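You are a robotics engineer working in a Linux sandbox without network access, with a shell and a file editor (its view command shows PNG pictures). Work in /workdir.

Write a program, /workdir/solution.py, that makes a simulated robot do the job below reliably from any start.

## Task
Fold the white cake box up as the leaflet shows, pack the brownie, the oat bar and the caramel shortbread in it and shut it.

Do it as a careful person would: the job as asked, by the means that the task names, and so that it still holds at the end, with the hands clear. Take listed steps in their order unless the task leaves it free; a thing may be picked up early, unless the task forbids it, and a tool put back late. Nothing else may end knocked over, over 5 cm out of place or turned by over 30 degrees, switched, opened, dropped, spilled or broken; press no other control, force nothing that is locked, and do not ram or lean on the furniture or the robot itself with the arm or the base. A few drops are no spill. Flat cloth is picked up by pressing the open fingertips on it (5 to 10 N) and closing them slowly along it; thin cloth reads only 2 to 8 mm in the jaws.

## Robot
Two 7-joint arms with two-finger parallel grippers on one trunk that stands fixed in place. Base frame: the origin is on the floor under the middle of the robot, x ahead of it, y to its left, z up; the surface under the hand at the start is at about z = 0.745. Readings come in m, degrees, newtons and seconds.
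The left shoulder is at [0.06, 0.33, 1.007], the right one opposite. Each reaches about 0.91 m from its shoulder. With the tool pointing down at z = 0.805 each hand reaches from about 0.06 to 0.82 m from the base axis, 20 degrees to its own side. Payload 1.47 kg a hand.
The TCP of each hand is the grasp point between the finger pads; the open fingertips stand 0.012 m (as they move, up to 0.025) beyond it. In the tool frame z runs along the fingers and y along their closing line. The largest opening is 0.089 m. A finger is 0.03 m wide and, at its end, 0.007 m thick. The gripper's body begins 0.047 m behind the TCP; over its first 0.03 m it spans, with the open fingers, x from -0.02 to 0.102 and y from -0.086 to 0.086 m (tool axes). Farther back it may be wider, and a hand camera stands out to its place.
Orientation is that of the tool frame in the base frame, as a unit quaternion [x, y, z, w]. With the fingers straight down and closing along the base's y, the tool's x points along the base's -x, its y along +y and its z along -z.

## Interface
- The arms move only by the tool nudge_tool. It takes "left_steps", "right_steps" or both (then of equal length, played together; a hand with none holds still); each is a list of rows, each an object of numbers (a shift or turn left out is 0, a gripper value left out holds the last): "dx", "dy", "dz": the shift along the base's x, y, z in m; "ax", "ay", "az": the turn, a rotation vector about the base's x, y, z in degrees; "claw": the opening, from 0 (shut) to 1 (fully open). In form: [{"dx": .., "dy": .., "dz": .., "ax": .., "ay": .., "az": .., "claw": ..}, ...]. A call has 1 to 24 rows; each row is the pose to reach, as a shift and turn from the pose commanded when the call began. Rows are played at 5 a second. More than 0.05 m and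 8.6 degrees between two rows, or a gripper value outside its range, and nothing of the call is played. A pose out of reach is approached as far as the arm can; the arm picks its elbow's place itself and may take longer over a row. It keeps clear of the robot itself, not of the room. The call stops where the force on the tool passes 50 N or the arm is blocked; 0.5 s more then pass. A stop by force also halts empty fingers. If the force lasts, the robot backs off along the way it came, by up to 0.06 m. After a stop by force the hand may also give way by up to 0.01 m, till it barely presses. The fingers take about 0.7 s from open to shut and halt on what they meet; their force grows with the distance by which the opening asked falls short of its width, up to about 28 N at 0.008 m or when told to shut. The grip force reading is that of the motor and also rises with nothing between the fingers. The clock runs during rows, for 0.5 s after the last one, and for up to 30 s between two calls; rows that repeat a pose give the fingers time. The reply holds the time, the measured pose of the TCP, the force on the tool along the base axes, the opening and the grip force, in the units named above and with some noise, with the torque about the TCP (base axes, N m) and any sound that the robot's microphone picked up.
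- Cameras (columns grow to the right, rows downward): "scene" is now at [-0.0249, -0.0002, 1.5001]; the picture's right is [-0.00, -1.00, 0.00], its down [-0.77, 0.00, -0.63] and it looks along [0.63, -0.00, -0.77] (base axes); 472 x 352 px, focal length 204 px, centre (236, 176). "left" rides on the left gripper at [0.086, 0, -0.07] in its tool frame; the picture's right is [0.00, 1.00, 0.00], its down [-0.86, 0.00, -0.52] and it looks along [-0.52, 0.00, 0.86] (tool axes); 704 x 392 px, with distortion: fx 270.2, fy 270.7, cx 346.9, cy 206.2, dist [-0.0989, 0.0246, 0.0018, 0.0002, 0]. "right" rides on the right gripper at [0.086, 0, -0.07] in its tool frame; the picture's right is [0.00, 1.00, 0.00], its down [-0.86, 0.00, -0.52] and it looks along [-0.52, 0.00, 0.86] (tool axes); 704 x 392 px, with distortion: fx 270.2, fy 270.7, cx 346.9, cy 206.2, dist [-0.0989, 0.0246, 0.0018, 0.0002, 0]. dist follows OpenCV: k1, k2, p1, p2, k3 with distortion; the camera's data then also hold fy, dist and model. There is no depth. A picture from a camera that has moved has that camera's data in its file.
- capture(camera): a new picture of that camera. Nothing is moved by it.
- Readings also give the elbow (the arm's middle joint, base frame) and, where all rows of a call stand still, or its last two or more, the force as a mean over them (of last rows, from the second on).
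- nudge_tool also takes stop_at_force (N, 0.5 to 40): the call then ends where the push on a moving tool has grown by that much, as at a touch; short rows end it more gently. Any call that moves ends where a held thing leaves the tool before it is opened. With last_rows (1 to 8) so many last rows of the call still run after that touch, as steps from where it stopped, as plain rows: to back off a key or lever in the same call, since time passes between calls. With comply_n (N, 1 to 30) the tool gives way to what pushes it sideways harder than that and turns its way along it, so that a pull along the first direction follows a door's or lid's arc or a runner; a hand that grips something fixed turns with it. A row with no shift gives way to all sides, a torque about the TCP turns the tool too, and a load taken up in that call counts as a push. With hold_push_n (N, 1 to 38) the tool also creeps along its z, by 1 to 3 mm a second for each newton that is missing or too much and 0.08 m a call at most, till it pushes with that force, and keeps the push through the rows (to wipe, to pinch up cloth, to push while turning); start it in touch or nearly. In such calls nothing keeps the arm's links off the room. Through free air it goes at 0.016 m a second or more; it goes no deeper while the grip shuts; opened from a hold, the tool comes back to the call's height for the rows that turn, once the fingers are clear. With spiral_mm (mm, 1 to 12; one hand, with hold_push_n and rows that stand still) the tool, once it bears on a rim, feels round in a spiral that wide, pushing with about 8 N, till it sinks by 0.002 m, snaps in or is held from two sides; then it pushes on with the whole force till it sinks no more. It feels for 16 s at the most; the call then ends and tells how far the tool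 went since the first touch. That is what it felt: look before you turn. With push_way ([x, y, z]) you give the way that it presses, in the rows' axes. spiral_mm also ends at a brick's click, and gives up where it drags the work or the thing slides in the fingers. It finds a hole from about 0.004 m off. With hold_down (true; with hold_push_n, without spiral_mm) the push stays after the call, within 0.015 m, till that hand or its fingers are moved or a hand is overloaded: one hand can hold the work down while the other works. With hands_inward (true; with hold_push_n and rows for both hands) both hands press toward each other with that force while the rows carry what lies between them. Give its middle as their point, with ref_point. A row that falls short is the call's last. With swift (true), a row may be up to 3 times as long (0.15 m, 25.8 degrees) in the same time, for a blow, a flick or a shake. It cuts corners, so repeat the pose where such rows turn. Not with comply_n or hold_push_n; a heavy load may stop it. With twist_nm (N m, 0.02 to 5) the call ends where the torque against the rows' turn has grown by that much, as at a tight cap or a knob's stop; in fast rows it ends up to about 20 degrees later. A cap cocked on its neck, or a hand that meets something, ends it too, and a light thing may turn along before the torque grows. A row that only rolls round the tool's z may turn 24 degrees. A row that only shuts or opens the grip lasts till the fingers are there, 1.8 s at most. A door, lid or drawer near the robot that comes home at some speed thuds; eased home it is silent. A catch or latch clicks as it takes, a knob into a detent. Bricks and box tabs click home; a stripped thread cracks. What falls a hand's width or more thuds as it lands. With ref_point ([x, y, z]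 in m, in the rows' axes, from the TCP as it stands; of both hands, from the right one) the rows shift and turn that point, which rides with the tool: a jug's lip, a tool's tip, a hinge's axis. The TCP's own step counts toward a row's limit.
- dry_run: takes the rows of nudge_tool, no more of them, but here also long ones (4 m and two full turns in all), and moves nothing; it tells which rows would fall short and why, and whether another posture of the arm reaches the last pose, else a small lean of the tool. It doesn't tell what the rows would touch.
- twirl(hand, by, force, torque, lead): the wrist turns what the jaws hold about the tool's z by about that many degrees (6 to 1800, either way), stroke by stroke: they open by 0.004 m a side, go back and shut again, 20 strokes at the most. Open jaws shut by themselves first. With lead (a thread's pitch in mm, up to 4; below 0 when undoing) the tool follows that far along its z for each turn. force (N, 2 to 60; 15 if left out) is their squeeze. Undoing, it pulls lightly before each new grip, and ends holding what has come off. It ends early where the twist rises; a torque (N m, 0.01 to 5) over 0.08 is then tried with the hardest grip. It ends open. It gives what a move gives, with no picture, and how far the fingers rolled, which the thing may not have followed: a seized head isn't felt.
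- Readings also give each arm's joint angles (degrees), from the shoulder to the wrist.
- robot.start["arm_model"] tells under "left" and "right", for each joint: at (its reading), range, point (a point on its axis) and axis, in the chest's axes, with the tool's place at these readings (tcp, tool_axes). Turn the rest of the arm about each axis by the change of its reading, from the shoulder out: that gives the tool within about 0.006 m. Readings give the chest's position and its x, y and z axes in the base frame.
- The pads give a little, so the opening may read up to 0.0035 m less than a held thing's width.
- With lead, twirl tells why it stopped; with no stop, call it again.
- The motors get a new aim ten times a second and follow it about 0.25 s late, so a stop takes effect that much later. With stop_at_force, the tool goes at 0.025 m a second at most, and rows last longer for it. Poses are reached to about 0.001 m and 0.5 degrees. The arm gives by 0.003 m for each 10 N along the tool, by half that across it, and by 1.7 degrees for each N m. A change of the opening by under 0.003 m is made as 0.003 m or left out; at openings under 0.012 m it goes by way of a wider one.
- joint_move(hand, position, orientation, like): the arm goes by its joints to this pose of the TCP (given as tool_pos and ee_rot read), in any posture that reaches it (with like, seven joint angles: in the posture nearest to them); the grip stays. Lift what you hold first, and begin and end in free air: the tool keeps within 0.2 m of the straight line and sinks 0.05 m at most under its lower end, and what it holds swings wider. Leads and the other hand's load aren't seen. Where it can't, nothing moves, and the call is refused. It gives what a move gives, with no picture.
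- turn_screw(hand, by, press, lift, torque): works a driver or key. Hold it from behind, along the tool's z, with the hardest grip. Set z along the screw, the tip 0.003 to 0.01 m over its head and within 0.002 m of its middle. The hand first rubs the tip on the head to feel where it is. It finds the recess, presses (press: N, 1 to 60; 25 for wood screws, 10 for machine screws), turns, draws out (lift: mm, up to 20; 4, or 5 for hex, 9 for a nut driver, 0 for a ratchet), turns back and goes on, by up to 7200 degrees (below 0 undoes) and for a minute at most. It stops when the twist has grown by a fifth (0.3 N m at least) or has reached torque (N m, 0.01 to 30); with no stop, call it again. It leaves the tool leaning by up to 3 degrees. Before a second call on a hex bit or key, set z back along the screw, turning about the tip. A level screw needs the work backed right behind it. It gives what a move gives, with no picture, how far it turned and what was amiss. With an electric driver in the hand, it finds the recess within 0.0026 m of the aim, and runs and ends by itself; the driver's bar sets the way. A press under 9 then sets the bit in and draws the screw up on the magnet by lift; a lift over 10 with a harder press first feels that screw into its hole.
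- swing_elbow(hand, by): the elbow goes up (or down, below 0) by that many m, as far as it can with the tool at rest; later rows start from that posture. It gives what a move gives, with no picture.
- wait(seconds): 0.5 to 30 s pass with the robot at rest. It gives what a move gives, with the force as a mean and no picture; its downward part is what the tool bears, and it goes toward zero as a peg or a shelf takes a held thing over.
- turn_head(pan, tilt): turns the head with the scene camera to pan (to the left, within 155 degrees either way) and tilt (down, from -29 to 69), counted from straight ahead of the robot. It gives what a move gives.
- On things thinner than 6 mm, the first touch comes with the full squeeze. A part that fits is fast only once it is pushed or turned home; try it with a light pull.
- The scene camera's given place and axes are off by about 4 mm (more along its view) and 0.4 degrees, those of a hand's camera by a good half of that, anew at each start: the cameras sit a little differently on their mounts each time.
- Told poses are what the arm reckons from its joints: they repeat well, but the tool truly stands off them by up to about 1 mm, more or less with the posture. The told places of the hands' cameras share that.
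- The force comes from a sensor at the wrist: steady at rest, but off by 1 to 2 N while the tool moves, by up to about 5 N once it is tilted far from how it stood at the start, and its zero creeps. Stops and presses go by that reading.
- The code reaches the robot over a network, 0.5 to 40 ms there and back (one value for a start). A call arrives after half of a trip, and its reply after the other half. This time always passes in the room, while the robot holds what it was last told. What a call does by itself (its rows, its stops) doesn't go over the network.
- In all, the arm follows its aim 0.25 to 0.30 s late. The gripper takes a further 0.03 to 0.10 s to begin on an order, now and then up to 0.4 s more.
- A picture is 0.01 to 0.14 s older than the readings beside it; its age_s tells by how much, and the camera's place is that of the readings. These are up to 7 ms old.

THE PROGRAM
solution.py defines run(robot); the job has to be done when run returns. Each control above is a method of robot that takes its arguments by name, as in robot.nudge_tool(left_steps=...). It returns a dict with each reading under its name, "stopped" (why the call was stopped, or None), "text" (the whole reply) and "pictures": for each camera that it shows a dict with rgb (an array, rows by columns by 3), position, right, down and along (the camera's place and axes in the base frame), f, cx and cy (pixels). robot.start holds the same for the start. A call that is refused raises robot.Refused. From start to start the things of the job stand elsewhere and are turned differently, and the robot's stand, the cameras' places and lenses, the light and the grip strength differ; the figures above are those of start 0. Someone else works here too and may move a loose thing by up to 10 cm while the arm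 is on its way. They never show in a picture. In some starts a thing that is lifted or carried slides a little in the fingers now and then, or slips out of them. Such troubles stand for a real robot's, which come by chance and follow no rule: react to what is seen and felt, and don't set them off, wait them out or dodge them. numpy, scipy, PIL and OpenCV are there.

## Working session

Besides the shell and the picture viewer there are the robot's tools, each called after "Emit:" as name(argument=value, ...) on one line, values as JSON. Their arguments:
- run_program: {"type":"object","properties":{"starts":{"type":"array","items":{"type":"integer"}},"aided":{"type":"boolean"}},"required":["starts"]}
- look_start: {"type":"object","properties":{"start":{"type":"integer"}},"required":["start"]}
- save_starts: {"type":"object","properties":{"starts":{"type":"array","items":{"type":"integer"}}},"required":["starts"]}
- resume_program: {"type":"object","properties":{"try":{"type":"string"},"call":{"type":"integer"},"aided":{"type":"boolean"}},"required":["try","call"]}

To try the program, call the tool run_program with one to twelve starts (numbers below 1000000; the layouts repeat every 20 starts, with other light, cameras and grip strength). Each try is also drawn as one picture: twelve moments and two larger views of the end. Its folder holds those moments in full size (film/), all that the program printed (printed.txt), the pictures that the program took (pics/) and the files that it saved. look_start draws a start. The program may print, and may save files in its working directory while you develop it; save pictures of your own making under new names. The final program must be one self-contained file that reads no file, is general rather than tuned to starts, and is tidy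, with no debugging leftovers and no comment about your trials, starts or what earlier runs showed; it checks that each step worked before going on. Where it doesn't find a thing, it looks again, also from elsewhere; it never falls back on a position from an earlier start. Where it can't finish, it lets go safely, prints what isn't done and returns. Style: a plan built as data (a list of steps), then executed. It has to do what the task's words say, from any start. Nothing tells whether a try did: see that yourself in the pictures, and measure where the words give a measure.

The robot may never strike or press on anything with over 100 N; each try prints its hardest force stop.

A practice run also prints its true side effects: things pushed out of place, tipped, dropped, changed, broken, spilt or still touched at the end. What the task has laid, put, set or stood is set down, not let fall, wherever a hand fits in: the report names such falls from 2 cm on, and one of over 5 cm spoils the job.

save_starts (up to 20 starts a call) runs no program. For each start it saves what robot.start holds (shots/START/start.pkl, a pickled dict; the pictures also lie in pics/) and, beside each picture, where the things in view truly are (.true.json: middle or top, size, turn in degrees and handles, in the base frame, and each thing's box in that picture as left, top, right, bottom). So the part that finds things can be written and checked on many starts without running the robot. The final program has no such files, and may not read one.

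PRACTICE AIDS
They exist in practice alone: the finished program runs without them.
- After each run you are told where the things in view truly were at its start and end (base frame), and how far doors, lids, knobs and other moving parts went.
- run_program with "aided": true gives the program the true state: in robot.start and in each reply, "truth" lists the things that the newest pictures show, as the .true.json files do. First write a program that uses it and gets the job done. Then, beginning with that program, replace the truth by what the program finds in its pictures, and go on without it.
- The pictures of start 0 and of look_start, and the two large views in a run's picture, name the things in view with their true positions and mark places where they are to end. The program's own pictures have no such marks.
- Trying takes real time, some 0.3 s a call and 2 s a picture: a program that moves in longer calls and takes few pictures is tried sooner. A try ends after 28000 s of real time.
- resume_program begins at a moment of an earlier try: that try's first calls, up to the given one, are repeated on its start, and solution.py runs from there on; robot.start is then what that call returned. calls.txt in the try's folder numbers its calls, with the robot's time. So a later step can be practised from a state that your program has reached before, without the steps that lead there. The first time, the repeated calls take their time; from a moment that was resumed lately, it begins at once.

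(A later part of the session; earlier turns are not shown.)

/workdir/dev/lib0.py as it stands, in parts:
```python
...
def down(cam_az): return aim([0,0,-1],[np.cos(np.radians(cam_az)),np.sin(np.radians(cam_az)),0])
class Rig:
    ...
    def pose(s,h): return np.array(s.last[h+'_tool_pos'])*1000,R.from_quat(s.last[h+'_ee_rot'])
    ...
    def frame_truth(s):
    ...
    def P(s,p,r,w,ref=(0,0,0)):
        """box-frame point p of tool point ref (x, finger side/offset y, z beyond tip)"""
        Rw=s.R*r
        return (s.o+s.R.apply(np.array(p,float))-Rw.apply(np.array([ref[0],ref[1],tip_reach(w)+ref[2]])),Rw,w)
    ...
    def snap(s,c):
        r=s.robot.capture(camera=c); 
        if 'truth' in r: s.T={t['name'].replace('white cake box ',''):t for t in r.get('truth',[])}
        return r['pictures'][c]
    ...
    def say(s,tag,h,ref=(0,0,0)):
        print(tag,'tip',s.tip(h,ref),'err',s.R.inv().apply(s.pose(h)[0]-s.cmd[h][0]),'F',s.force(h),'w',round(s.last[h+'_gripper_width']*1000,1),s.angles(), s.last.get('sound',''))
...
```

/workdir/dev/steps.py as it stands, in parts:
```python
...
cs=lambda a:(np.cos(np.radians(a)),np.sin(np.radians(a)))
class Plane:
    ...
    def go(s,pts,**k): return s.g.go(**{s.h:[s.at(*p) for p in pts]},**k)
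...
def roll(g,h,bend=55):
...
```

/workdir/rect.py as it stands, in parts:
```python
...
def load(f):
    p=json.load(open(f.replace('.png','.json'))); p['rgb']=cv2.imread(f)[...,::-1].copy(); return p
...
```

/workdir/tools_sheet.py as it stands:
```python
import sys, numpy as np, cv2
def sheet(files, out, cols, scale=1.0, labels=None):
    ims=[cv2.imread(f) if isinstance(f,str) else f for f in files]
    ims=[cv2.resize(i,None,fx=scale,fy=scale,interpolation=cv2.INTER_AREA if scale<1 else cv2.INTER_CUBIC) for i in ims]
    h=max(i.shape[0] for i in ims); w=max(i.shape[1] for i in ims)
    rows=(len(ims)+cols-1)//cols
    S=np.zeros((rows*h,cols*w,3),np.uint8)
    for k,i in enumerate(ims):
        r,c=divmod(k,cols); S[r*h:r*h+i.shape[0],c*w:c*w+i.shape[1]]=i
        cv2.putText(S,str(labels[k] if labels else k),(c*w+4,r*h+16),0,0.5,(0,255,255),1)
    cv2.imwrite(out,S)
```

```bash
cd /workdir; ls runs runs/023_start2 runs/023_start2/pics; tail -50 runs/023_start2/calls.txt | cut -c1-200; tail -40 runs/023_start2/printed.txt; ls view; cat show.py rect.py
```

```text
runs:
002_start1
003_start1
004_start2
005_start2
006_start2
007_start2
008_start2
009_start2
010_start2
011_start2
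012_start2
013_start2
014_start2
015_start2
016_start2
017_start2
018_start2
019_start2
020_start2
021_start2
022_start2
023_start2

runs/023_start2:
calls.txt
film
film.png
pics
printed.txt
solution.py

runs/023_start2/pics:
000_left.json
000_left.png
000_right.json
000_right.png
000_scene.json
000_scene.png
004_right.json
004_right.png
005_left.json
005_left.png
014_right.json
014_right.png
054_left.json
054_left.png
090_left.json
090_left.png
117_right.json
117_right.png
132_right.json
132_right.png
155_left.json
155_left.png
158_left.json
158_left.png
159_right.json
159_right.png
78 155.8 s nudge_tool
79 159.7 s nudge_tool
80 171.2 s nudge_tool
81 176.2 s nudge_tool
82 178.7 s nudge_tool
83 181.2 s nudge_tool
84 183.7 s nudge_tool
85 186.4 s nudge_tool
86 188.9 s nudge_tool
87 190.8 s nudge_tool
88 193.7 s nudge_tool
89 193.7 s capture
90 195.1 s nudge_tool
91 196.7 s nudge_tool
92 198.7 s nudge_tool
93 200.0 s nudge_tool
94 200.9 s nudge_tool
95 201.6 s nudge_tool
96 204.6 s nudge_tool
97 206.7 s nudge_tool
98 209.6 s nudge_tool
99 213.8 s nudge_tool
100 215.7 s nudge_tool
101 219.2 s nudge_tool
102 219.2 s capture
103 222.6 s nudge_tool
104 223.7 s nudge_tool
105 224.8 s nudge_tool
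106 226.0 s nudge_tool
107 227.1 s nudge_tool
108 228.2 s nudge_tool
109 229.1 s nudge_tool
110 230.1 s nudge_tool
111 231.9 s nudge_tool
112 233.4 s nudge_tool
113 234.8 s nudge_tool
114 235.9 s nudge_tool
115 237.0 s nudge_tool
116 238.7 s nudge_tool
117 239.6 s nudge_tool
118 241.0 s nudge_tool
119 242.2 s nudge_tool
120 243.6 s nudge_tool
121 245.3 s nudge_tool
122 246.6 s nudge_tool
123 246.7 s capture
124 247.6 s nudge_tool
125 249.7 s nudge_tool
126 249.7 s capture
127 249.7 s capture
twist tip [ 70.8 -47.9  35.5] err [-1.4 -2.7  0.5] F [-4.6 -9.6  4.5] w 3.5 RFE=157 RS=86 | [ 0 -1  1] -1 t0 
twist tip [ 71.  -47.5  35.5] err [-1.3 -2.4  0.5] F [-4.1 -8.6  4.6] w 3.5 RFE=157 RS=86 | [ 0 -1  1] -1 t0 
free tip [ 46.1 -91.5 107.1] err [ 0.  -0.   0.4] F [-0.4  0.2  0.2] w 24.1 RFE=86 RS=86 | [ 0 -1  1] -1 t0 
frame [511.9 149.  745. ] -0.75
loaded 3 [52.2  0.2] [11.1  2.7] LFE=86 LS=87 RFE=86 RS=86 | [0 0 1] -1 t0 
arc [24.7 40.5] [5.  2.8] IW=47 LFE=86 LS=87 RFE=86 RS=86 WT=17 | [1 1 1] 0 t0 
released [59.  34.8] [-0.1  0. ] IW=20 LFE=86 LS=87 RFE=86 RS=86 WT=4 | [1 1 1] 0 t0 
up [-9.3 91.8] [1.4 1.8] FW=71 IW=42 LFE=87 LS=87 RFE=87 RS=86 WT=15 | [1 1 1] 0 t0 
level [-43.9  63.2] [2.1 3.5] FW=90 IW=56 LFE=90 LS=87 RFE=91 RS=86 WT=29 | [1 1 1] 0 t0 
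free [ 55.  130.7] [-0.1  0.2] FW=46 IW=26 LFE=87 LS=87 RFE=87 RS=86 WT=11 | [1 1 1] 0 t0 
fw 50 tip [   0.8 -160.1   82.1] err [0.8 0.  0.9] F [ 0.2 -1.   2.2] w 60.0 FW=42 IW=41 LFE=87 LS=87 RFE=87 RS=86 WT=18 | [1 1 1] 0 t0 
fw 60 tip [   0.6 -145.7   86. ] err [0.6 0.1 0.5] F [ 0.7 -0.9  2.2] w 60.0 FW=51 IW=41 LFE=87 LS=87 RFE=87 RS=86 WT=18 | [1 1 1] 0 t0 
fw 70 tip [   0.4 -131.    88.1] err [ 0.4 -0.1  0.9] F [-0.8 -0.8  2.5] w 60.0 FW=61 IW=41 LFE=87 LS=87 RFE=87 RS=86 WT=19 | [1 1 1] 0 t0 
fw 80 tip [   0.3 -116.3   86.8] err [ 0.4 -0.2  0.5] F [-0.8 -0.5  1.7] w 60.0 FW=73 IW=41 LFE=88 LS=87 RFE=88 RS=86 WT=19 | [1 1 1] 0 t0 
fw 90 tip [   0.7 -101.8   83.1] err [ 0.8 -0.3  0.2] F [-0.8 -1.1  1.8] w 60.0 FW=83 IW=41 LFE=89 LS=87 RFE=89 RS=86 WT=19 | [1 1 1] 0 t0 
b 65 tip [  0.5 -95.   77. ] err [0.6 1.3 1.6] F [-0.7 -0.1  2.8] w 60.0 FW=86 IW=46 LFE=89 LS=87 RFE=89 RS=86 WT=22 | [1 1 1] 0 t0 
b 75 tip [  0.3 -92.7  71.9] err [0.3 1.1 2.2] F [-0.   0.4  3.6] w 60.3 FW=86 IW=51 LFE=89 LS=87 RFE=89 RS=86 WT=24 | [1 1 1] 0 t0 
level tip [  0.4 -81.   62.5] err [0.5 0.4 1.6] F [-0.2 -0.2  3.4] w 51.3 FW=90 IW=58 LFE=90 LS=87 RFE=90 RS=86 WT=28 | [1 1 1] 0 t0 
psi 10 tip [  0.3 -77.5  56.2] err [0.3 0.9 2.9] F [ 0.1 -0.1  3.4] w 51.3 FW=90 IW=66 LFE=90 LS=87 RFE=90 RS=86 WT=29 | [1 1 1] 0 t0 
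   grip 0.7
psi 20 tip [  0.5 -75.6  48.8] err [0.4 0.6 2.4] F [-0.5  0.1  3.8] w 44.4 FW=90 IW=78 LFE=90 LS=87 RFE=91 RS=86 WT=30 | [1 1 1] 0 t0 
   grip 0.3
psi 30 tip [  0.4 -74.3  42.8] err [0.4 0.3 2.8] F [ 0.1 -0.3  4.1] w 37.1 FW=90 IW=88 LFE=90 LS=87 RFE=91 RS=86 WT=30 | [1 1 1] 0 t0 
   grip 0.8
psi 40 tip [  0.8 -75.6  37.1] err [0.8 0.5 2.9] F [-0.8 -0.1  4.2] w 33.6 FW=90 IW=98 LFE=90 LS=87 RFE=90 RS=86 WT=29 | [1 1 1] 0 t0 
   grip 0.7
  NOTE ['stopped in row 3 (right hand): the held thing left the tool; the commanded pose is now the measured one']
psi 50 tip [  0.7 -77.3  31.2] err [0.6 0.6 2.1] F [-0.1 -0.3  4. ] w 29.9 FW=90 IW=110 LFE=90 LS=87 RFE=90 RS=86 WT=27 | [1 1 1] 0 t0 
   grip 1.0
psi 60 tip [  0.9 -80.7  26.8] err [ 0.9 -0.4  2. ] F [1.  0.1 1.9] w 23.2 FW=90 IW=124 LFE=90 LS=87 RFE=90 RS=86 WT=27 | [1 1 1] 0 t0 
   grip 0.0
psi 70 tip [ -0.1 -81.1  24.8] err [0.1 1.6 3.2] F [-0.7  0.8  5.2] w 22.9 FW=90 IW=126 LFE=90 LS=87 RFE=90 RS=87 WT=27 | [1 1 1] 0 t0 
   grip 5.1
psi 80 tip [ -0.1 -82.9  22.6] err [-0.1  2.5  3.4] F [-0.8  1.   5.9] w 19.1 FW=90 IW=125 LFE=90 LS=87 RFE=90 RS=87 WT=36 | [1 1 1] 0 t0 
   grip 10.7
psi 90 tip [ -0.1 -85.9  19.9] err [-0.   2.3  2. ] F [-0.6  1.7  4.5] w 13.3 FW=90 IW=123 LFE=90 LS=87 RFE=90 RS=87 WT=49 | [1 1 1] 0 t0 
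   grip 9.2
pinch tip [ -0.1 -87.8  18.7] err [-0.   0.5  0.7] F [-1.4  0.4  2.9] w 9.3 FW=91 IW=122 LFE=90 LS=88 RFE=90 RS=88 WT=58 | [1 1 1] 0 t0 
open tip [ -0.2 -87.4  18.9] err [-0.1  0.2 -0.2] F [0.5 2.1 0.1] w 32.5 FW=89 IW=115 LFE=90 LS=88 RFE=90 RS=88 WT=44 | [1 1 1] 0 t0 
free tip [ -0.  -86.1 118.3] err [ 0.1  0.4 -1.6] F [-0.5  0.1  0. ] w 69.6 FW=52 IW=72 LFE=87 LS=88 RFE=87 RS=88 WT=26 | [0 0 1] 0 t0 
a.png
all.png
b.png
import sys,glob,cv2
from tools_sheet import sheet
run=sorted(glob.glob('runs/*'))[-1] if sys.argv[1]=='last' else glob.glob('runs/%s*'%sys.argv[1])[0]
fs=[f for f in sorted(glob.glob(run+'/pics/*.png')) if '/000_' not in f]
sel=sys.argv[2] if len(sys.argv)>2 else ':'
fs=eval('fs[%s]'%sel) if ':' in sel else [fs[int(i)] for i in sel.split(',')]
cols=int(sys.argv[3]) if len(sys.argv)>3 else 2
sc=float(sys.argv[4]) if len(sys.argv)>4 else 1
ims=[cv2.imread(f) if 'scene' in f else cv2.rotate(cv2.imread(f),cv2.ROTATE_180) for f in fs]
sheet(ims,'view/a.png',cols,sc,[f.split('/')[-1] for f in fs]); print(run,len(fs))
import json,numpy as np,cv2
def load(f):
    p=json.load(open(f.replace('.png','.json'))); p['rgb']=cv2.imread(f)[...,::-1].copy(); return p
def project(p,P):
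    d=P-np.array(p['position']); z=d@np.array(p['along']); x=d@np.array(p['right'])/z; y=d@np.array(p['down'])/z
    if 'dist' in p:
        k1,k2,p1,p2,k3=p['dist']; r2=x*x+y*y; g=1+k1*r2+k2*r2*r2+k3*r2**3
        x,y=x*g+2*p1*x*y+p2*(r2+2*x*x), y*g+p1*(r2+2*y*y)+2*p2*x*y
    return np.stack([p['f']*x+p['cx'],p.get('fy',p['f'])*y+p['cy']],-1)
def rectify(p,c,yaw,z,xr,yr,s):
    X,Y=np.meshgrid(np.arange(xr[1],xr[0],-s),np.arange(yr[1],yr[0],-s),indexing='ij')
    a=np.radians(yaw)
    P=np.stack([c[0]+np.cos(a)*X-np.sin(a)*Y,c[1]+np.sin(a)*X+np.cos(a)*Y,np.full_like(X,z)],-1)
    uv=project(p,P).astype(np.float32)
    return cv2.remap(p['rgb'],uv[...,0]-.5,uv[...,1]-.5,cv2.INTER_CUBIC)
if __name__=='__main__':
    p=load('runs/002_start1/pics/011_left.png')
    s=1/3000
    im=rectify(p,[0.5713,0.1643],-14.3,0.748,(-.16,.16),(-.22,.38),s)[...,::-1].copy()
    im=cv2.convertScaleAbs(im,alpha=1.4)
    for y in range(-200,380,20):
        u=int((0.38-y/1000)/s); cv2.line(im,(u,0),(u,12),(0,255,255)); cv2.putText(im,str(y),(u-12,24),0,.4,(0,255,255))
    for x in range(-140,160,20):
        v=int((0.16-x/1000)/s); cv2.line(im,(0,v),(12,v),(0,255,255)); cv2.putText(im,str(x),(14,v+4),0,.4,(0,255,255))
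    for y in range(-200,380,20):
        for x in range(-140,160,20): cv2.circle(im,(int((0.38-y/1000)/s),int((0.16-x/1000)/s)),1,(0,0,255),-1)
    cv2.imwrite('view/a.png',im)
```

View /workdir/start0/pics/000_scene.png

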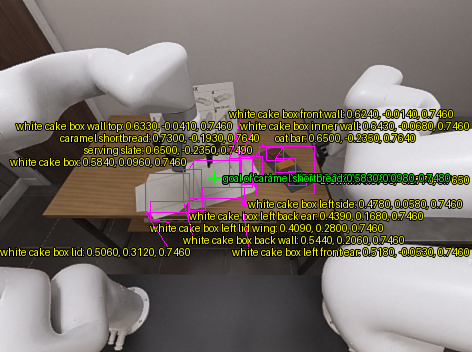

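```bash
cd /workdir; python3 show.py 023 -4: 2 1.2; cat runs/023_start2/pics/155_left.json; python3 -c "
import json
d=json.load(open('shots/2/pics/000_scene.true.json'))
for t in (d if isinstance(d,list) else d.get('things',d)): print(t)
" | cut -c1-420
```

```text
runs/023_start2 4
{"position": [0.5213, 0.3203, 0.8138], "right": [0.9998, -0.0058, 0.021], "down": [-0.02, -0.6314, 0.7753], "along": [0.0087, -0.7755, -0.6313], "f": 270.2, "cx": 346.9, "cy": 206.2, "fy": 270.7, "dist": [-0.0989, 0.0246, 0.0018, 0.0002, 0], "model": "radial", "age_s": 0.132}{'name': 'white cake box', 'centre': [0.518, 0.152, 0.746], 'size': [0.173, 0.183, 0.003], 'yaw': -1.0, 'tilt': 0, 'foot_top_z': [0.745, 0.748], 'box': [147, 210, 193, 251]}
{'name': 'brownie', 'centre': [0.614, -0.191, 0.765], 'size': [0.055, 0.055, 0.024], 'yaw': 131.0, 'tilt': 0, 'foot_top_z': [0.753, 0.777], 'box': [234, 190, 248, 204]}
{'name': 'white cake box inside', 'top': [0.518, 0.153, 0.748], 'size': [0.146, 0.146], 'yaw': -1.0}
{'name': 'oat bar', 'centre': [0.542, -0.245, 0.764], 'size': [0.085, 0.045, 0.022], 'yaw': 124.0, 'tilt': 0, 'foot_top_z': [0.753, 0.775], 'box': [247, 198, 265, 215]}
{'name': 'caramel shortbread', 'centre': [0.469, -0.298, 0.764], 'size': [0.072, 0.042, 0.022], 'yaw': 129.0, 'tilt': 0, 'foot_top_z': [0.753, 0.775], 'box': [264, 209, 280, 226]}
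{'name': 'white cake box left side', 'centre': [0.406, 0.154, 0.746], 'moves': 'turns', 'axis': [0.02, 1.0, 0.0], 'pivot': [0.431, 0.153, 0.746], 'now': 0.0, 'shut_open': [90.0, 0.0], 'box': [146, 243, 193, 264]}
{'name': 'white cake box left front ear', 'centre': [0.403, 0.036, 0.746], 'handles': [[0.413, 0.014, 0.746]], 'moves': 'turns', 'axis': [-1.0, 0.02, 0.0], 'pivot': [0.403, 0.066, 0.746], 'now': -0.0, 'shut_open': [90.0, 0.0], 'box': [192, 241, 208, 254]}
{'name': 'white cake box front wall', 'centre': [0.515, 0.034, 0.746], 'moves': 'turns', 'axis': [-1.0, 0.02, 0.0], 'pivot': [0.516, 0.06, 0.746], 'now': -0.0, 'shut_open': [90.0, 0.0], 'box': [192, 208, 206, 243]}
{'name': 'white cake box wall top', 'centre': [0.515, 0.005, 0.746], 'moves': 'turns', 'axis': [-1.0, 0.02, 0.0], 'pivot': [0.515, 0.009, 0.746], 'now': -0.0, 'shut_open': [90.0, 0.0], 'box': [202, 208, 207, 240]}
{'name': 'white cake box inner wall', 'centre': [0.514, -0.023, 0.746], 'handles': [[0.514, -0.04, 0.746]], 'moves': 'turns', 'axis': [-1.0, 0.02, 0.0], 'pivot': [0.515, 0.002, 0.746], 'now': 0.0, 'shut_open': [90.0, 0.0], 'box': [204, 207, 219, 240]}
{'name': 'white cake box left back ear', 'centre': [0.408, 0.271, 0.746], 'handles': [[0.419, 0.292, 0.746]], 'moves': 'turns', 'axis': [1.0, -0.02, 0.0], 'pivot': [0.407, 0.242, 0.746], 'now': 0.0, 'shut_open': [90.0, 0.0], 'box': [131, 252, 148, 265]}
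{'name': 'white cake box back wall', 'centre': [0.52, 0.269, 0.746], 'moves': 'turns', 'axis': [1.0, -0.02, 0.0], 'pivot': [0.52, 0.243, 0.746], 'now': -0.0, 'shut_open': [90.0, 0.0], 'box': [133, 216, 151, 254]}
{'name': 'white cake box right side', 'centre': [0.63, 0.149, 0.746], 'moves': 'turns', 'axis': [-0.02, -1.0, 0.0], 'pivot': [0.604, 0.15, 0.746], 'now': 0.0, 'shut_open': [90.0, 0.0], 'box': [152, 202, 191, 216]}
{'name': 'serving slate', 'centre': [0.542, -0.245, 0.749], 'size': [0.125, 0.28, 0.008], 'yaw': 127.0, 'tilt': 0, 'foot_top_z': [0.745, 0.753], 'box': [226, 188, 288, 235]}
{'name': 'white cake box right front ear', 'centre': [0.627, 0.032, 0.746], 'handles': [[0.623, 0.009, 0.746]], 'moves': 'turns', 'axis': [-1.0, 0.02, 0.0], 'pivot': [0.629, 0.061, 0.746], 'now': -0.0, 'shut_open': [90.0, 0.0], 'box': [190, 201, 203, 210]}
{'name': 'white cake box right back ear', 'centre': [0.632, 0.266, 0.746], 'handles': [[0.628, 0.288, 0.746]], 'moves': 'turns', 'axis': [1.0, -0.02, 0.0], 'pivot': [0.632, 0.237, 0.746], 'now': 0.0, 'shut_open': [90.0, 0.0], 'box': [139, 208, 153, 218]}
```

View /workdir/view/a.png

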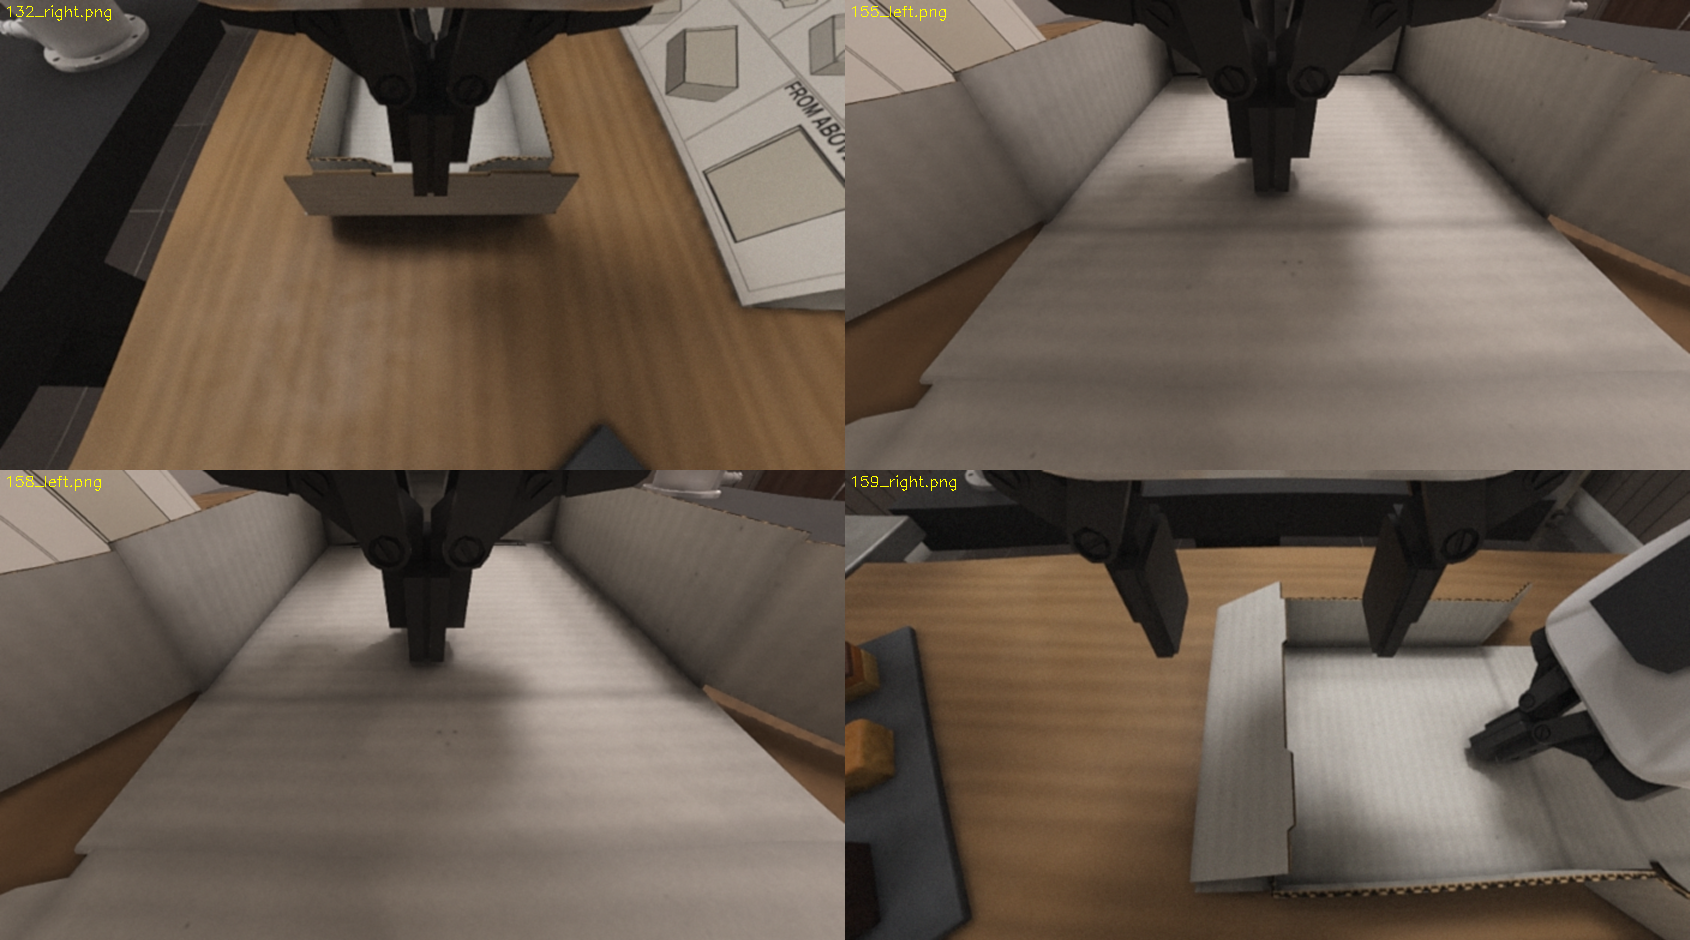

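```bash
cd /workdir; cat > dev/e5.py <<'E'
def run(robot):
    g=Rig(robot); g.snap('left'); g.snap('right'); g.frame_truth(); g.w['right']=0; g.w['left']=0
    h='right'
    g.say('start',h)
    p,r=g.cmd[h]
    for dz in (3,6,9,12,15):
        g.go(right=[(p-[0,0,dz],r,0)],step=1); g.say(f'down {dz}',h); print(g.last['text'][-300:] if dz==15 else '')
    g.snap('left')
    p=p-[0,0,12]
    g.go(right=[(p,r,w) for w in (8,11,14,18,24,30)]); g.say('open',h)
    g.go(right=[(p+[0,0,100],r,60)]); g.snap(h); g.say('free',h)
E
cat dev/lib0.py dev/steps.py dev/e5.py > solution.py
```

```text
(no output)
```

Emit:
resume_program(try="023_start2", call=122, aided=true)

```text
start 2: the program ran to its end; ended at 255 s after 11 calls; force stops 0; side effects: cake box is still touched; picture: runs/024_start2/film.png
truly, at the start (base frame, m): white cake box middle [0.518, 0.152, 0.746], turned -1.0 degrees; brownie middle [0.614, -0.191, 0.765], turned 131.0 degrees; white cake box inside top [0.518, 0.153, 0.748], turned -1.0 degrees; oat bar middle [0.542, -0.245, 0.764], turned 124.0 degrees; caramel shortbread middle [0.469, -0.298, 0.764], turned 129.0 degrees; white cake box left side middle [0.406, 0.154, 0.746], turned to 0.0 degrees (shut 90.0, open 0.0); white cake box left front ear middle [0.403, 0.036, 0.746], turned to -0.0 degrees (shut 90.0, open 0.0); white cake box front wall middle [0.515, 0.034, 0.746], turned to -0.0 degrees (shut 90.0, open 0.0); white cake box wall top middle [0.515, 0.005, 0.746], turned to -0.0 degrees (shut 90.0, open 0.0); white cake box inner wall middle [0.514, -0.023, 0.746], turned to 0.0 degrees (shut 90.0, open 0.0); white cake box left back ear middle [0.408, 0.271, 0.746], turned to 0.0 degrees (shut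 90.0, open 0.0); white cake box back wall middle [0.52, 0.269, 0.746], turned to -0.0 degrees (shut 90.0, open 0.0); white cake box right side middle [0.63, 0.149, 0.746], turned to 0.0 degrees (shut 90.0, open 0.0); serving slate middle [0.542, -0.245, 0.749], turned 127.0 degrees; white cake box right front ear middle [0.627, 0.032, 0.746], turned to -0.0 degrees (shut 90.0, open 0.0); white cake box right back ear middle [0.632, 0.266, 0.746], turned to 0.0 degrees (shut 90.0, open 0.0)
truly, at the end (base frame, m): white cake box middle [0.513, 0.149, 0.746], turned 0.0 degrees; brownie middle [0.614, -0.191, 0.765], turned 131.0 degrees; white cake box inside top [0.513, 0.151, 0.748], turned 0.0 degrees; oat bar middle [0.542, -0.245, 0.764], turned 124.0 degrees; caramel shortbread middle [0.469, -0.298, 0.764], turned 129.0 degrees; white cake box back wall middle [0.513, 0.267, 0.747], turned to 0.4 degrees (shut 90.0, open 0.0); white cake box inner wall middle [0.512, 0.049, 0.803], turned to 71.9 degrees (shut 90.0, open 0.0); white cake box wall top middle [0.512, 0.026, 0.79], turned to 32.8 degrees (shut 90.0, open 0.0); white cake box right side middle [0.6, 0.149, 0.772], turned to 87.9 degrees (shut 90.0, open 0.0); white cake box right back ear middle [0.619, 0.259, 0.771], turned to -39.1 degrees (shut 90.0, open 0.0); white cake box front wall middle [0.512, 0.042, 0.767], turned to 52.2 degrees (shut 90.0, open 0.0); white cake box left front ear middle [0.454, 0.06, 0.773], turned to 87.2 degrees (shut 90.0, open 0.0); white cake box left side middle [0.425, 0.15, 0.772], turned to 87.9 degrees (shut 90.0, open 0.0); white cake box right front ear middle [0.57, 0.059, 0.773], turned to 87.1 degrees (shut 90.0, open 0.0); white cake box left back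 ear middle [0.408, 0.26, 0.771], turned to -39.8 degrees (shut 90.0, open 0.0); white cake box lid middle [0.514, 0.379, 0.747], turned to -0.5 degrees (shut 90.0, open 0.0)
truly, parts that move: white cake box left side turns from 90 (shut) to 0 (open) degrees: 0 at the start, 0 to 161.3 on the way, 87.9 at the end; white cake box left front ear turns from 90 (shut) to 0 (open) degrees: -0 at the start, -78.8 to 157.1 on the way, 87.2 at the end; white cake box front wall turns from 90 (shut) to 0 (open) degrees: -0 at the start, -0 to 90.6 on the way, 52.2 at the end; white cake box wall top turns from 90 (shut) to 0 (open) degrees: -0 at the start, -0 to 60.3 on the way, 32.8 at the end; white cake box inner wall turns from 90 (shut) to 0 (open) degrees: 0 at the start, 0 to 126 on the way, 71.9 at the end; white cake box left back ear turns from 90 (shut) to 0 (open) degrees: 0 at the start, -78.8 to 0.1 on the way, -39.8 at the end; white cake box back wall turns from 90 (shut) to 0 (open) degrees: -0 at the start, -0 to 0.4 on the way, 0.4 at the end; white cake box right side turns from 90 (shut) to 0 (open) degrees: 0 at the start, 0 to 160.8 on the way, 87.9 at the end
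frame [512.7 149.6 745. ] -0.37
start tip [ -1.5 -88.3  18.6] err [0. 0. 0.] F [-1.4  0.4  2.9] w 9.3 FW=91 IW=122 LBE=-40 LFE=90 LS=88 RBE=-39 RFE=90 RS=88 WT=58 | [0 0 1] 0 t0 
down 3 tip [ -1.5 -88.4  18.5] err [ 0.  -0.1  2.9] F [-3.9 -1.7  8. ] w 9.3 FW=90 IW=121 LBE=-40 LFE=90 LS=88 RBE=-39 RFE=90 RS=88 WT=59 | [0 0 1] 0 t0 

down 6 tip [ -1.4 -88.4  18.4] err [ 0.1 -0.1  5.8] F [-6.4 -4.  13.5] w 9.3 FW=90 IW=120 LBE=-40 LFE=90 LS=88 RBE=-39 RFE=90 RS=88 WT=59 | [0 0 1] 0 t0 

down 9 tip [ -1.4 -88.3  18.4] err [0.1 0.  8.8] F [-6.8 -5.6 17.7] w 9.3 FW=90 IW=120 LBE=-40 LFE=90 LS=88 RBE=-39 RFE=90 RS=88 WT=60 | [0 0 1] 0 t0 

down 12 tip [ -1.3 -88.3  18.3] err [ 0.1  0.  11.7] F [-8.8 -8.  23.3] w 9.3 FW=90 IW=120 LBE=-40 LFE=90 LS=88 RBE=-39 RFE=90 RS=88 WT=60 | [0 0 1] 0 t0 

down 15 tip [ -1.2 -88.3  18.2] err [ 0.2  0.  14.6] F [-11.5 -10.2  28.5] w 9.3 FW=90 IW=119 LBE=-40 LFE=90 LS=88 RBE=-39 RFE=90 RS=88 WT=60 | [0 0 1] 0 t0 
ngles: [33.8, 37.3, 8.5, 95.7, -6.9, 47.7, 45.7]
right_elbow: [0.2381, -0.202, 1.2089]
right joints allow a turn about the tool's z of: [160.0, -250.0]
chest position: [-0.001, -0.0004, 1.007]
chest axes: [[1.0, 0.0, 0.0011], [0.0, 1.0, 0.0004], [-0.0011, -0.0004, 1.0]]
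head pan, tilt: [-12.5, 42.9]
open tip [ -1.2 -88.4   6.4] err [ 0.3 -0.1 -0.4] F [-1.3  1.4  0.3] w 30.4 FW=90 IW=115 LBE=-40 LFE=90 LS=88 RBE=-39 RFE=90 RS=88 WT=51 | [0 0 1] 0 t0 
free tip [ -1.8 -89.4 108.5] err [-0.4 -1.2 -2. ] F [-0.1  0.2 -0.4] w 59.7 FW=52 IW=72 LBE=-40 LFE=87 LS=88 lid=-0 RBE=-39 RFE=87 RS=88 WT=33 | [ 0 -1  1] 0 t0
```

```bash
cd /workdir; cat > dev/e5.py <<'E'
def run(robot):
    g=Rig(robot); g.snap('left'); g.snap('right'); g.frame_truth(); g.w['right']=0; g.w['left']=0
    h='right'; g.show=('FW','WT','IW','LS','RS','LFE','RFE')
    def at(din,dout,z,r=down(0)): return g.P([0,-91.5-(din+dout)/2,z],r,dout-din)
    def push(fw,b,rho=35):
        q=51.2*np.array(cs(fw))+6.6*np.array(cs(fw+10))+rho*np.array(cs(fw+b))+1.5*np.array(cs(fw+b-90))+[0,1.5]
        return at(q[0]+7,q[0]+67,q[1])
    g.go(**{h:[at(55,115,120),at(55,115,78)]})
    g.go(**{h:[push(fw,50) for fw in (50,60,70,80,90)]+[push(90,b) for b in (65,75)]},step=6)
    g.go(**{h:[at(-17,8,63)]},step=4); g.say('level',h)
    off=np.zeros(3)
    for din,dout,z in [(-16,7,60),(-16,7,58),(-16,7,56),(-16,6,54),(-16,5,52),(-15,4,50),(-15,3,47),(-15,3,44),(-14,2,40),(-14,2,35),(-13,1.5,30),(-12,1.5,25),(-10,1.5,20),(-8.1,1.5,18)]:
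        p,r,w=at(din,dout,z)
        g.go(**{h:[(p+off,r,w)]},step=2)
        e=p-g.pose(h)[0]; off+=0.8*e
        g.say(f'{din} {z} off {off}',h)
    g.go(**{h:[(p,r,0)]*3}); g.say('pinch',h); g.snap('left')
    g.go(**{h:[at(-20,12,19)]},step=3); g.say('open',h)
    g.go(**{h:[at(-40,30,19),at(-40,30,120)]}); g.snap('left'); g.snap(h); g.say('free',h)
E
cat dev/lib0.py dev/steps.py dev/e5.py > solution.py
```

```text
(no output)
```

Emit:
resume_program(try="023_start2", call=102, aided=true)

```text
start 2: the program ran to its end; ended at 252 s after 27 calls; force stops 0; side effects: cake box is still touched; picture: runs/025_start2/film.png
truly, at the start (base frame, m): white cake box middle [0.518, 0.152, 0.746], turned -1.0 degrees; brownie middle [0.614, -0.191, 0.765], turned 131.0 degrees; white cake box inside top [0.518, 0.153, 0.748], turned -1.0 degrees; oat bar middle [0.542, -0.245, 0.764], turned 124.0 degrees; caramel shortbread middle [0.469, -0.298, 0.764], turned 129.0 degrees; white cake box left side middle [0.406, 0.154, 0.746], turned to 0.0 degrees (shut 90.0, open 0.0); white cake box left front ear middle [0.403, 0.036, 0.746], turned to -0.0 degrees (shut 90.0, open 0.0); white cake box front wall middle [0.515, 0.034, 0.746], turned to -0.0 degrees (shut 90.0, open 0.0); white cake box wall top middle [0.515, 0.005, 0.746], turned to -0.0 degrees (shut 90.0, open 0.0); white cake box inner wall middle [0.514, -0.023, 0.746], turned to 0.0 degrees (shut 90.0, open 0.0); white cake box left back ear middle [0.408, 0.271, 0.746], turned to 0.0 degrees (shut 90.0, open 0.0); white cake box back wall middle [0.52, 0.269, 0.746], turned to -0.0 degrees (shut 90.0, open 0.0); white cake box right side middle [0.63, 0.149, 0.746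], turned to 0.0 degrees (shut 90.0, open 0.0); serving slate middle [0.542, -0.245, 0.749], turned 127.0 degrees; white cake box right front ear middle [0.627, 0.032, 0.746], turned to -0.0 degrees (shut 90.0, open 0.0); white cake box right back ear middle [0.632, 0.266, 0.746], turned to 0.0 degrees (shut 90.0, open 0.0)
truly, at the end (base frame, m): white cake box middle [0.511, 0.147, 0.746], turned -1.0 degrees; brownie middle [0.614, -0.191, 0.765], turned 131.0 degrees; white cake box inside top [0.511, 0.149, 0.748], turned -1.0 degrees; oat bar middle [0.542, -0.245, 0.764], turned 124.0 degrees; caramel shortbread middle [0.469, -0.298, 0.764], turned 129.0 degrees; white cake box back wall middle [0.513, 0.264, 0.747], turned to 0.3 degrees (shut 90.0, open 0.0); white cake box inner wall middle [0.51, 0.047, 0.804], turned to 47.7 degrees (shut 90.0, open 0.0); white cake box wall top middle [0.509, 0.024, 0.789], turned to 53.9 degrees (shut 90.0, open 0.0); white cake box right side middle [0.598, 0.146, 0.772], turned to 89.9 degrees (shut 90.0, open 0.0); white cake box right back ear middle [0.618, 0.256, 0.772], turned to -39.1 degrees (shut 90.0, open 0.0); white cake box front wall middle [0.51, 0.039, 0.766], turned to 50.2 degrees (shut 90.0, open 0.0); white cake box left side middle [0.425, 0.148, 0.772], turned to 89.9 degrees (shut 90.0, open 0.0); white cake box right front ear middle [0.567, 0.057, 0.772], turned to 87.2 degrees (shut 90.0, open 0.0); white cake box left back ear middle [0.408, 0.259, 0.772], turned to -39.8 degrees (shut 90.0, open 0.0); white cake box left front ear middle [0.453, 0.058, 0.772], turned to 87.2 degrees (shut 90.0, open 0.0); white cake box lid middle [0.515, 0.376, 0.747], turned to -0.3 degrees (shut 90.0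, open 0.0)
truly, parts that move: white cake box left side turns from 90 (shut) to 0 (open) degrees: 0 at the start, 0 to 161.3 on the way, 89.9 at the end; white cake box left front ear turns from 90 (shut) to 0 (open) degrees: -0 at the start, -78.8 to 157.1 on the way, 87.2 at the end; white cake box front wall turns from 90 (shut) to 0 (open) degrees: -0 at the start, -0 to 90.5 on the way, 50.2 at the end; white cake box wall top turns from 90 (shut) to 0 (open) degrees: -0 at the start, -0 to 96 on the way, 53.9 at the end; white cake box inner wall turns from 90 (shut) to 0 (open) degrees: 0 at the start, 0 to 84.3 on the way, 47.7 at the end; white cake box left back ear turns from 90 (shut) to 0 (open) degrees: 0 at the start, -78.8 to 0.1 on the way, -39.8 at the end; white cake box back wall turns from 90 (shut) to 0 (open) degrees: -0 at the start, -0 to 0.3 on the way, 0.3 at the end; white cake box right side turns from 90 (shut) to 0 (open) degrees: 0 at the start, 0 to 160.8 on the way, 89.9 at the end
.3 FW=70 IW=82 LFE=87 LS=87 RFE=87 RS=86 WT=27 | [0 0 1] 0 t0 
-16 54 off [-0.4 -1.4 -5.9] tip [  0.2 -86.   57.9] err [0.4 1.5 6.7] F [-2.8 -2.3 12.2] w 21.5 FW=72 IW=82 LFE=88 LS=87 RFE=87 RS=86 WT=28 | [0 0 1] 0 t0 
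-16 52 off [-0.6 -2.  -9.8] tip [  0.3 -85.4  56.8] err [ 0.6  2.1 10.7] F [-4.7 -3.  17.6] w 22.0 FW=72 IW=82 LFE=88 LS=87 RFE=87 RS=86 WT=33 | [0 0 1] 0 t0 
-15 50 off [ -0.6  -3.8 -14.9] tip [  0.2 -83.9  56.4] err [ 0.6  4.3 16.2] F [-8.2 -4.2 25.6] w 20.0 FW=74 IW=80 LFE=88 LS=88 RFE=88 RS=88 WT=39 | [0 0 1] 0 t0 
-15 47 off [ -2.3  -4.5 -13.1] tip [  2.4 -84.2  44.8] err [ 2.7  4.7 12.6] F [-0.9  1.2 16.1] w 23.2 FW=84 IW=79 LFE=89 LS=90 RFE=89 RS=90 WT=56 | [0 0 1] 0 t0 
-15 44 off [ -4.   -4.9 -11.4] tip [  2.3 -84.6  42. ] err [ 4.3  5.  11. ] F [ 3.4  3.7 13. ] w 24.1 FW=86 IW=84 LFE=89 LS=90 RFE=89 RS=90 WT=58 | [0 0 1] 0 t0 
-14 40 off [ -5.5  -5.2 -12.8] tip [  2.3 -84.6  41.9] err [ 5.9  5.3 13.2] F [ 3.1  2.3 16. ] w 24.1 FW=86 IW=84 LFE=89 LS=90 RFE=89 RS=90 WT=59 | [0 0 1] 0 t0 
-14 35 off [ -7.1  -6.4 -17.4] tip [  2.5 -83.5  40.8] err [ 7.5  6.7 18.5] F [ 2.5  2.3 22.5] w 24.1 FW=86 IW=72 LFE=89 LS=90 RFE=89 RS=90 WT=70 | [0 0 1] 0 t0 
-13 30 off [ -8.7  -9.3 -23. ] tip [  2.5 -81.4  37.1] err [ 9.  10.1 24.4] F [ 4.   5.5 28.5] w 25.5 FW=88 IW=54 LFE=90 LS=90 RFE=90 RS=90 WT=88 | [0 0 1] 0 t0 
-12 25 off [ -6.7 -11.2 -17.9] tip [ -2.  -83.3  19.2] err [ 6.2 11.7 16.7] F [ 6.9 11.3 16.4] w 33.6 FW=89 IW=64 LFE=90 LS=90 RFE=90 RS=90 WT=96 | [-2 -2  1] -1 t0 
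-10 20 off [ -4.7 -13.7 -16.8] tip [ -2.1 -83.5  19.1] err [ 4.1 14.3 16.5] F [ 4.4 14.1 16. ] w 33.6 FW=89 IW=64 LFE=90 LS=90 RFE=90 RS=90 WT=96 | [-2 -2  1] -1 t0 
-8.1 18 off [ -2.6 -16.6 -17.3] tip [ -2.2 -83.9  19. ] err [ 1.9 17.3 17.4] F [ 1.8 17.  17.4] w 33.6 FW=89 IW=64 LFE=90 LS=90 RFE=90 RS=90 WT=96 | [-2 -3  1] -1 t0 
  NOTE ['stopped in row 3 (right hand): the held thing left the tool; the commanded pose is now the measured one']
pinch tip [ -2.4 -84.7  19.2] err [-2.3  3.4  0.8] F [-2.6  5.   2.4] w 33.6 FW=89 IW=68 LFE=90 LS=90 RFE=90 RS=90 WT=93 | [-2 -3  1] -1 t0 
  NOTE ['stopped in row 1 (right hand): the held thing left the tool; the commanded pose is now the measured one']
open tip [ -1.7 -83.3  21.6] err [-1.8  4.2  2.3] F [-3.2  4.6  7.1] w 35.1 FW=88 IW=68 LFE=90 LS=90 RFE=90 RS=90 WT=87 | [-2 -3  1] -1 t0 
free tip [  0.  -87.3 116.2] err [ 0.1 -0.8 -4. ] F [-0.5  0.2  0. ] w 70.5 FW=50 IW=48 LFE=87 LS=90 RFE=87 RS=90 WT=54 | [-2 -3  1] -1 t0
```

```bash
cd /workdir; head -12 runs/025_start2/printed.txt; python3 show.py 025 : 2 1.0
```

```text
frame [512.6 150.  745. ] -0.43
level tip [  0.3 -86.3  64.2] err [0.2 0.6 1.2] F [-0.2  0.3  3.3] w 25.5 FW=73 IW=70 LFE=88 LS=87 RFE=88 RS=86 WT=27 | [0 0 1] 0 t0 
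-16 60 off [-0.2 -1.1 -0.9] tip [  0.3 -85.6  61.1] err [0.2 1.4 1.2] F [-0.8  0.7  3.4] w 22.3 FW=72 IW=77 LFE=88 LS=87 RFE=87 RS=86 WT=27 | [0 0 1] 0 t0 
-16 58 off [-0.2 -1.  -1.1] tip [  0.2 -87.   58.2] err [0.2 1.  1.2] F [0.7 0.2 3.7] w 22.3 FW=70 IW=82 LFE=87 LS=87 RFE=87 RS=86 WT=27 | [0 0 1] 0 t0 
-16 56 off [-0.3 -1.  -2.8] tip [  0.2 -87.1  58. ] err [0.3 0.9 3.2] F [-0.5 -0.5  5.8] w 22.3 FW=70 IW=82 LFE=87 LS=87 RFE=87 RS=86 WT=27 | [0 0 1] 0 t0 
-16 54 off [-0.4 -1.4 -5.9] tip [  0.2 -86.   57.9] err [0.4 1.5 6.7] F [-2.8 -2.3 12.2] w 21.5 FW=72 IW=82 LFE=88 LS=87 RFE=87 RS=86 WT=28 | [0 0 1] 0 t0 
-16 52 off [-0.6 -2.  -9.8] tip [  0.3 -85.4  56.8] err [ 0.6  2.1 10.7] F [-4.7 -3.  17.6] w 22.0 FW=72 IW=82 LFE=88 LS=87 RFE=87 RS=86 WT=33 | [0 0 1] 0 t0 
-15 50 off [ -0.6  -3.8 -14.9] tip [  0.2 -83.9  56.4] err [ 0.6  4.3 16.2] F [-8.2 -4.2 25.6] w 20.0 FW=74 IW=80 LFE=88 LS=88 RFE=88 RS=88 WT=39 | [0 0 1] 0 t0 
-15 47 off [ -2.3  -4.5 -13.1] tip [  2.4 -84.2  44.8] err [ 2.7  4.7 12.6] F [-0.9  1.2 16.1] w 23.2 FW=84 IW=79 LFE=89 LS=90 RFE=89 RS=90 WT=56 | [0 0 1] 0 t0 
-15 44 off [ -4.   -4.9 -11.4] tip [  2.3 -84.6  42. ] err [ 4.3  5.  11. ] F [ 3.4  3.7 13. ] w 24.1 FW=86 IW=84 LFE=89 LS=90 RFE=89 RS=90 WT=58 | [0 0 1] 0 t0 
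-14 40 off [ -5.5  -5.2 -12.8] tip [  2.3 -84.6  41.9] err [ 5.9  5.3 13.2] F [ 3.1  2.3 16. ] w 24.1 FW=86 IW=84 LFE=89 LS=90 RFE=89 RS=90 WT=59 | [0 0 1] 0 t0 
-14 35 off [ -7.1  -6.4 -17.4] tip [  2.5 -83.5  40.8] err [ 7.5  6.7 18.5] F [ 2.5  2.3 22.5] w 24.1 FW=86 IW=72 LFE=89 LS=90 RFE=89 RS=90 WT=70 | [0 0 1] 0 t0 
runs/025_start2 6
```

View /workdir/view/a.png

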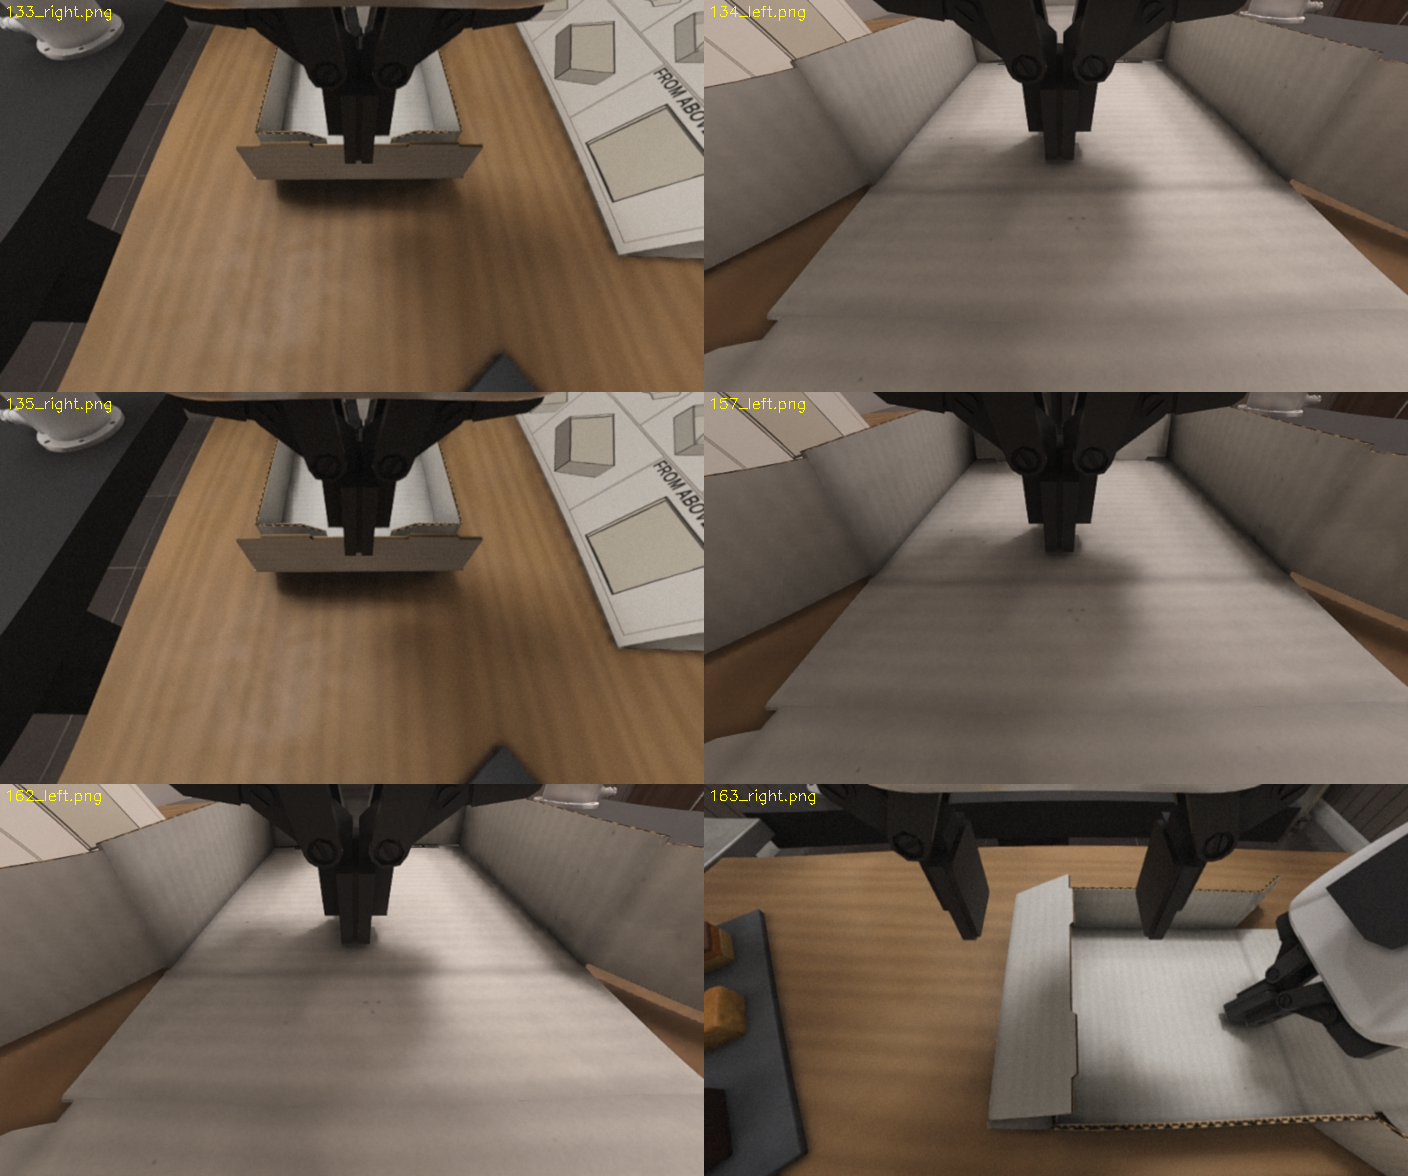

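```bash
cd /workdir; tail -4 runs/025_start2/calls.txt; cat > dev/e5.py <<'E'
def run(robot):
    g=Rig(robot); g.snap('left'); g.snap('right'); g.frame_truth(); g.w['right']=70; g.w['left']=0
    h='right'; g.show=('FW','WT','IW','LS','RS')
    roll(g,h,65)
E
cat dev/lib0.py dev/steps.py dev/e5.py > solution.py
```

```text
126 250.2 s nudge_tool
127 252.3 s nudge_tool
128 252.3 s capture
129 252.3 s capture
```

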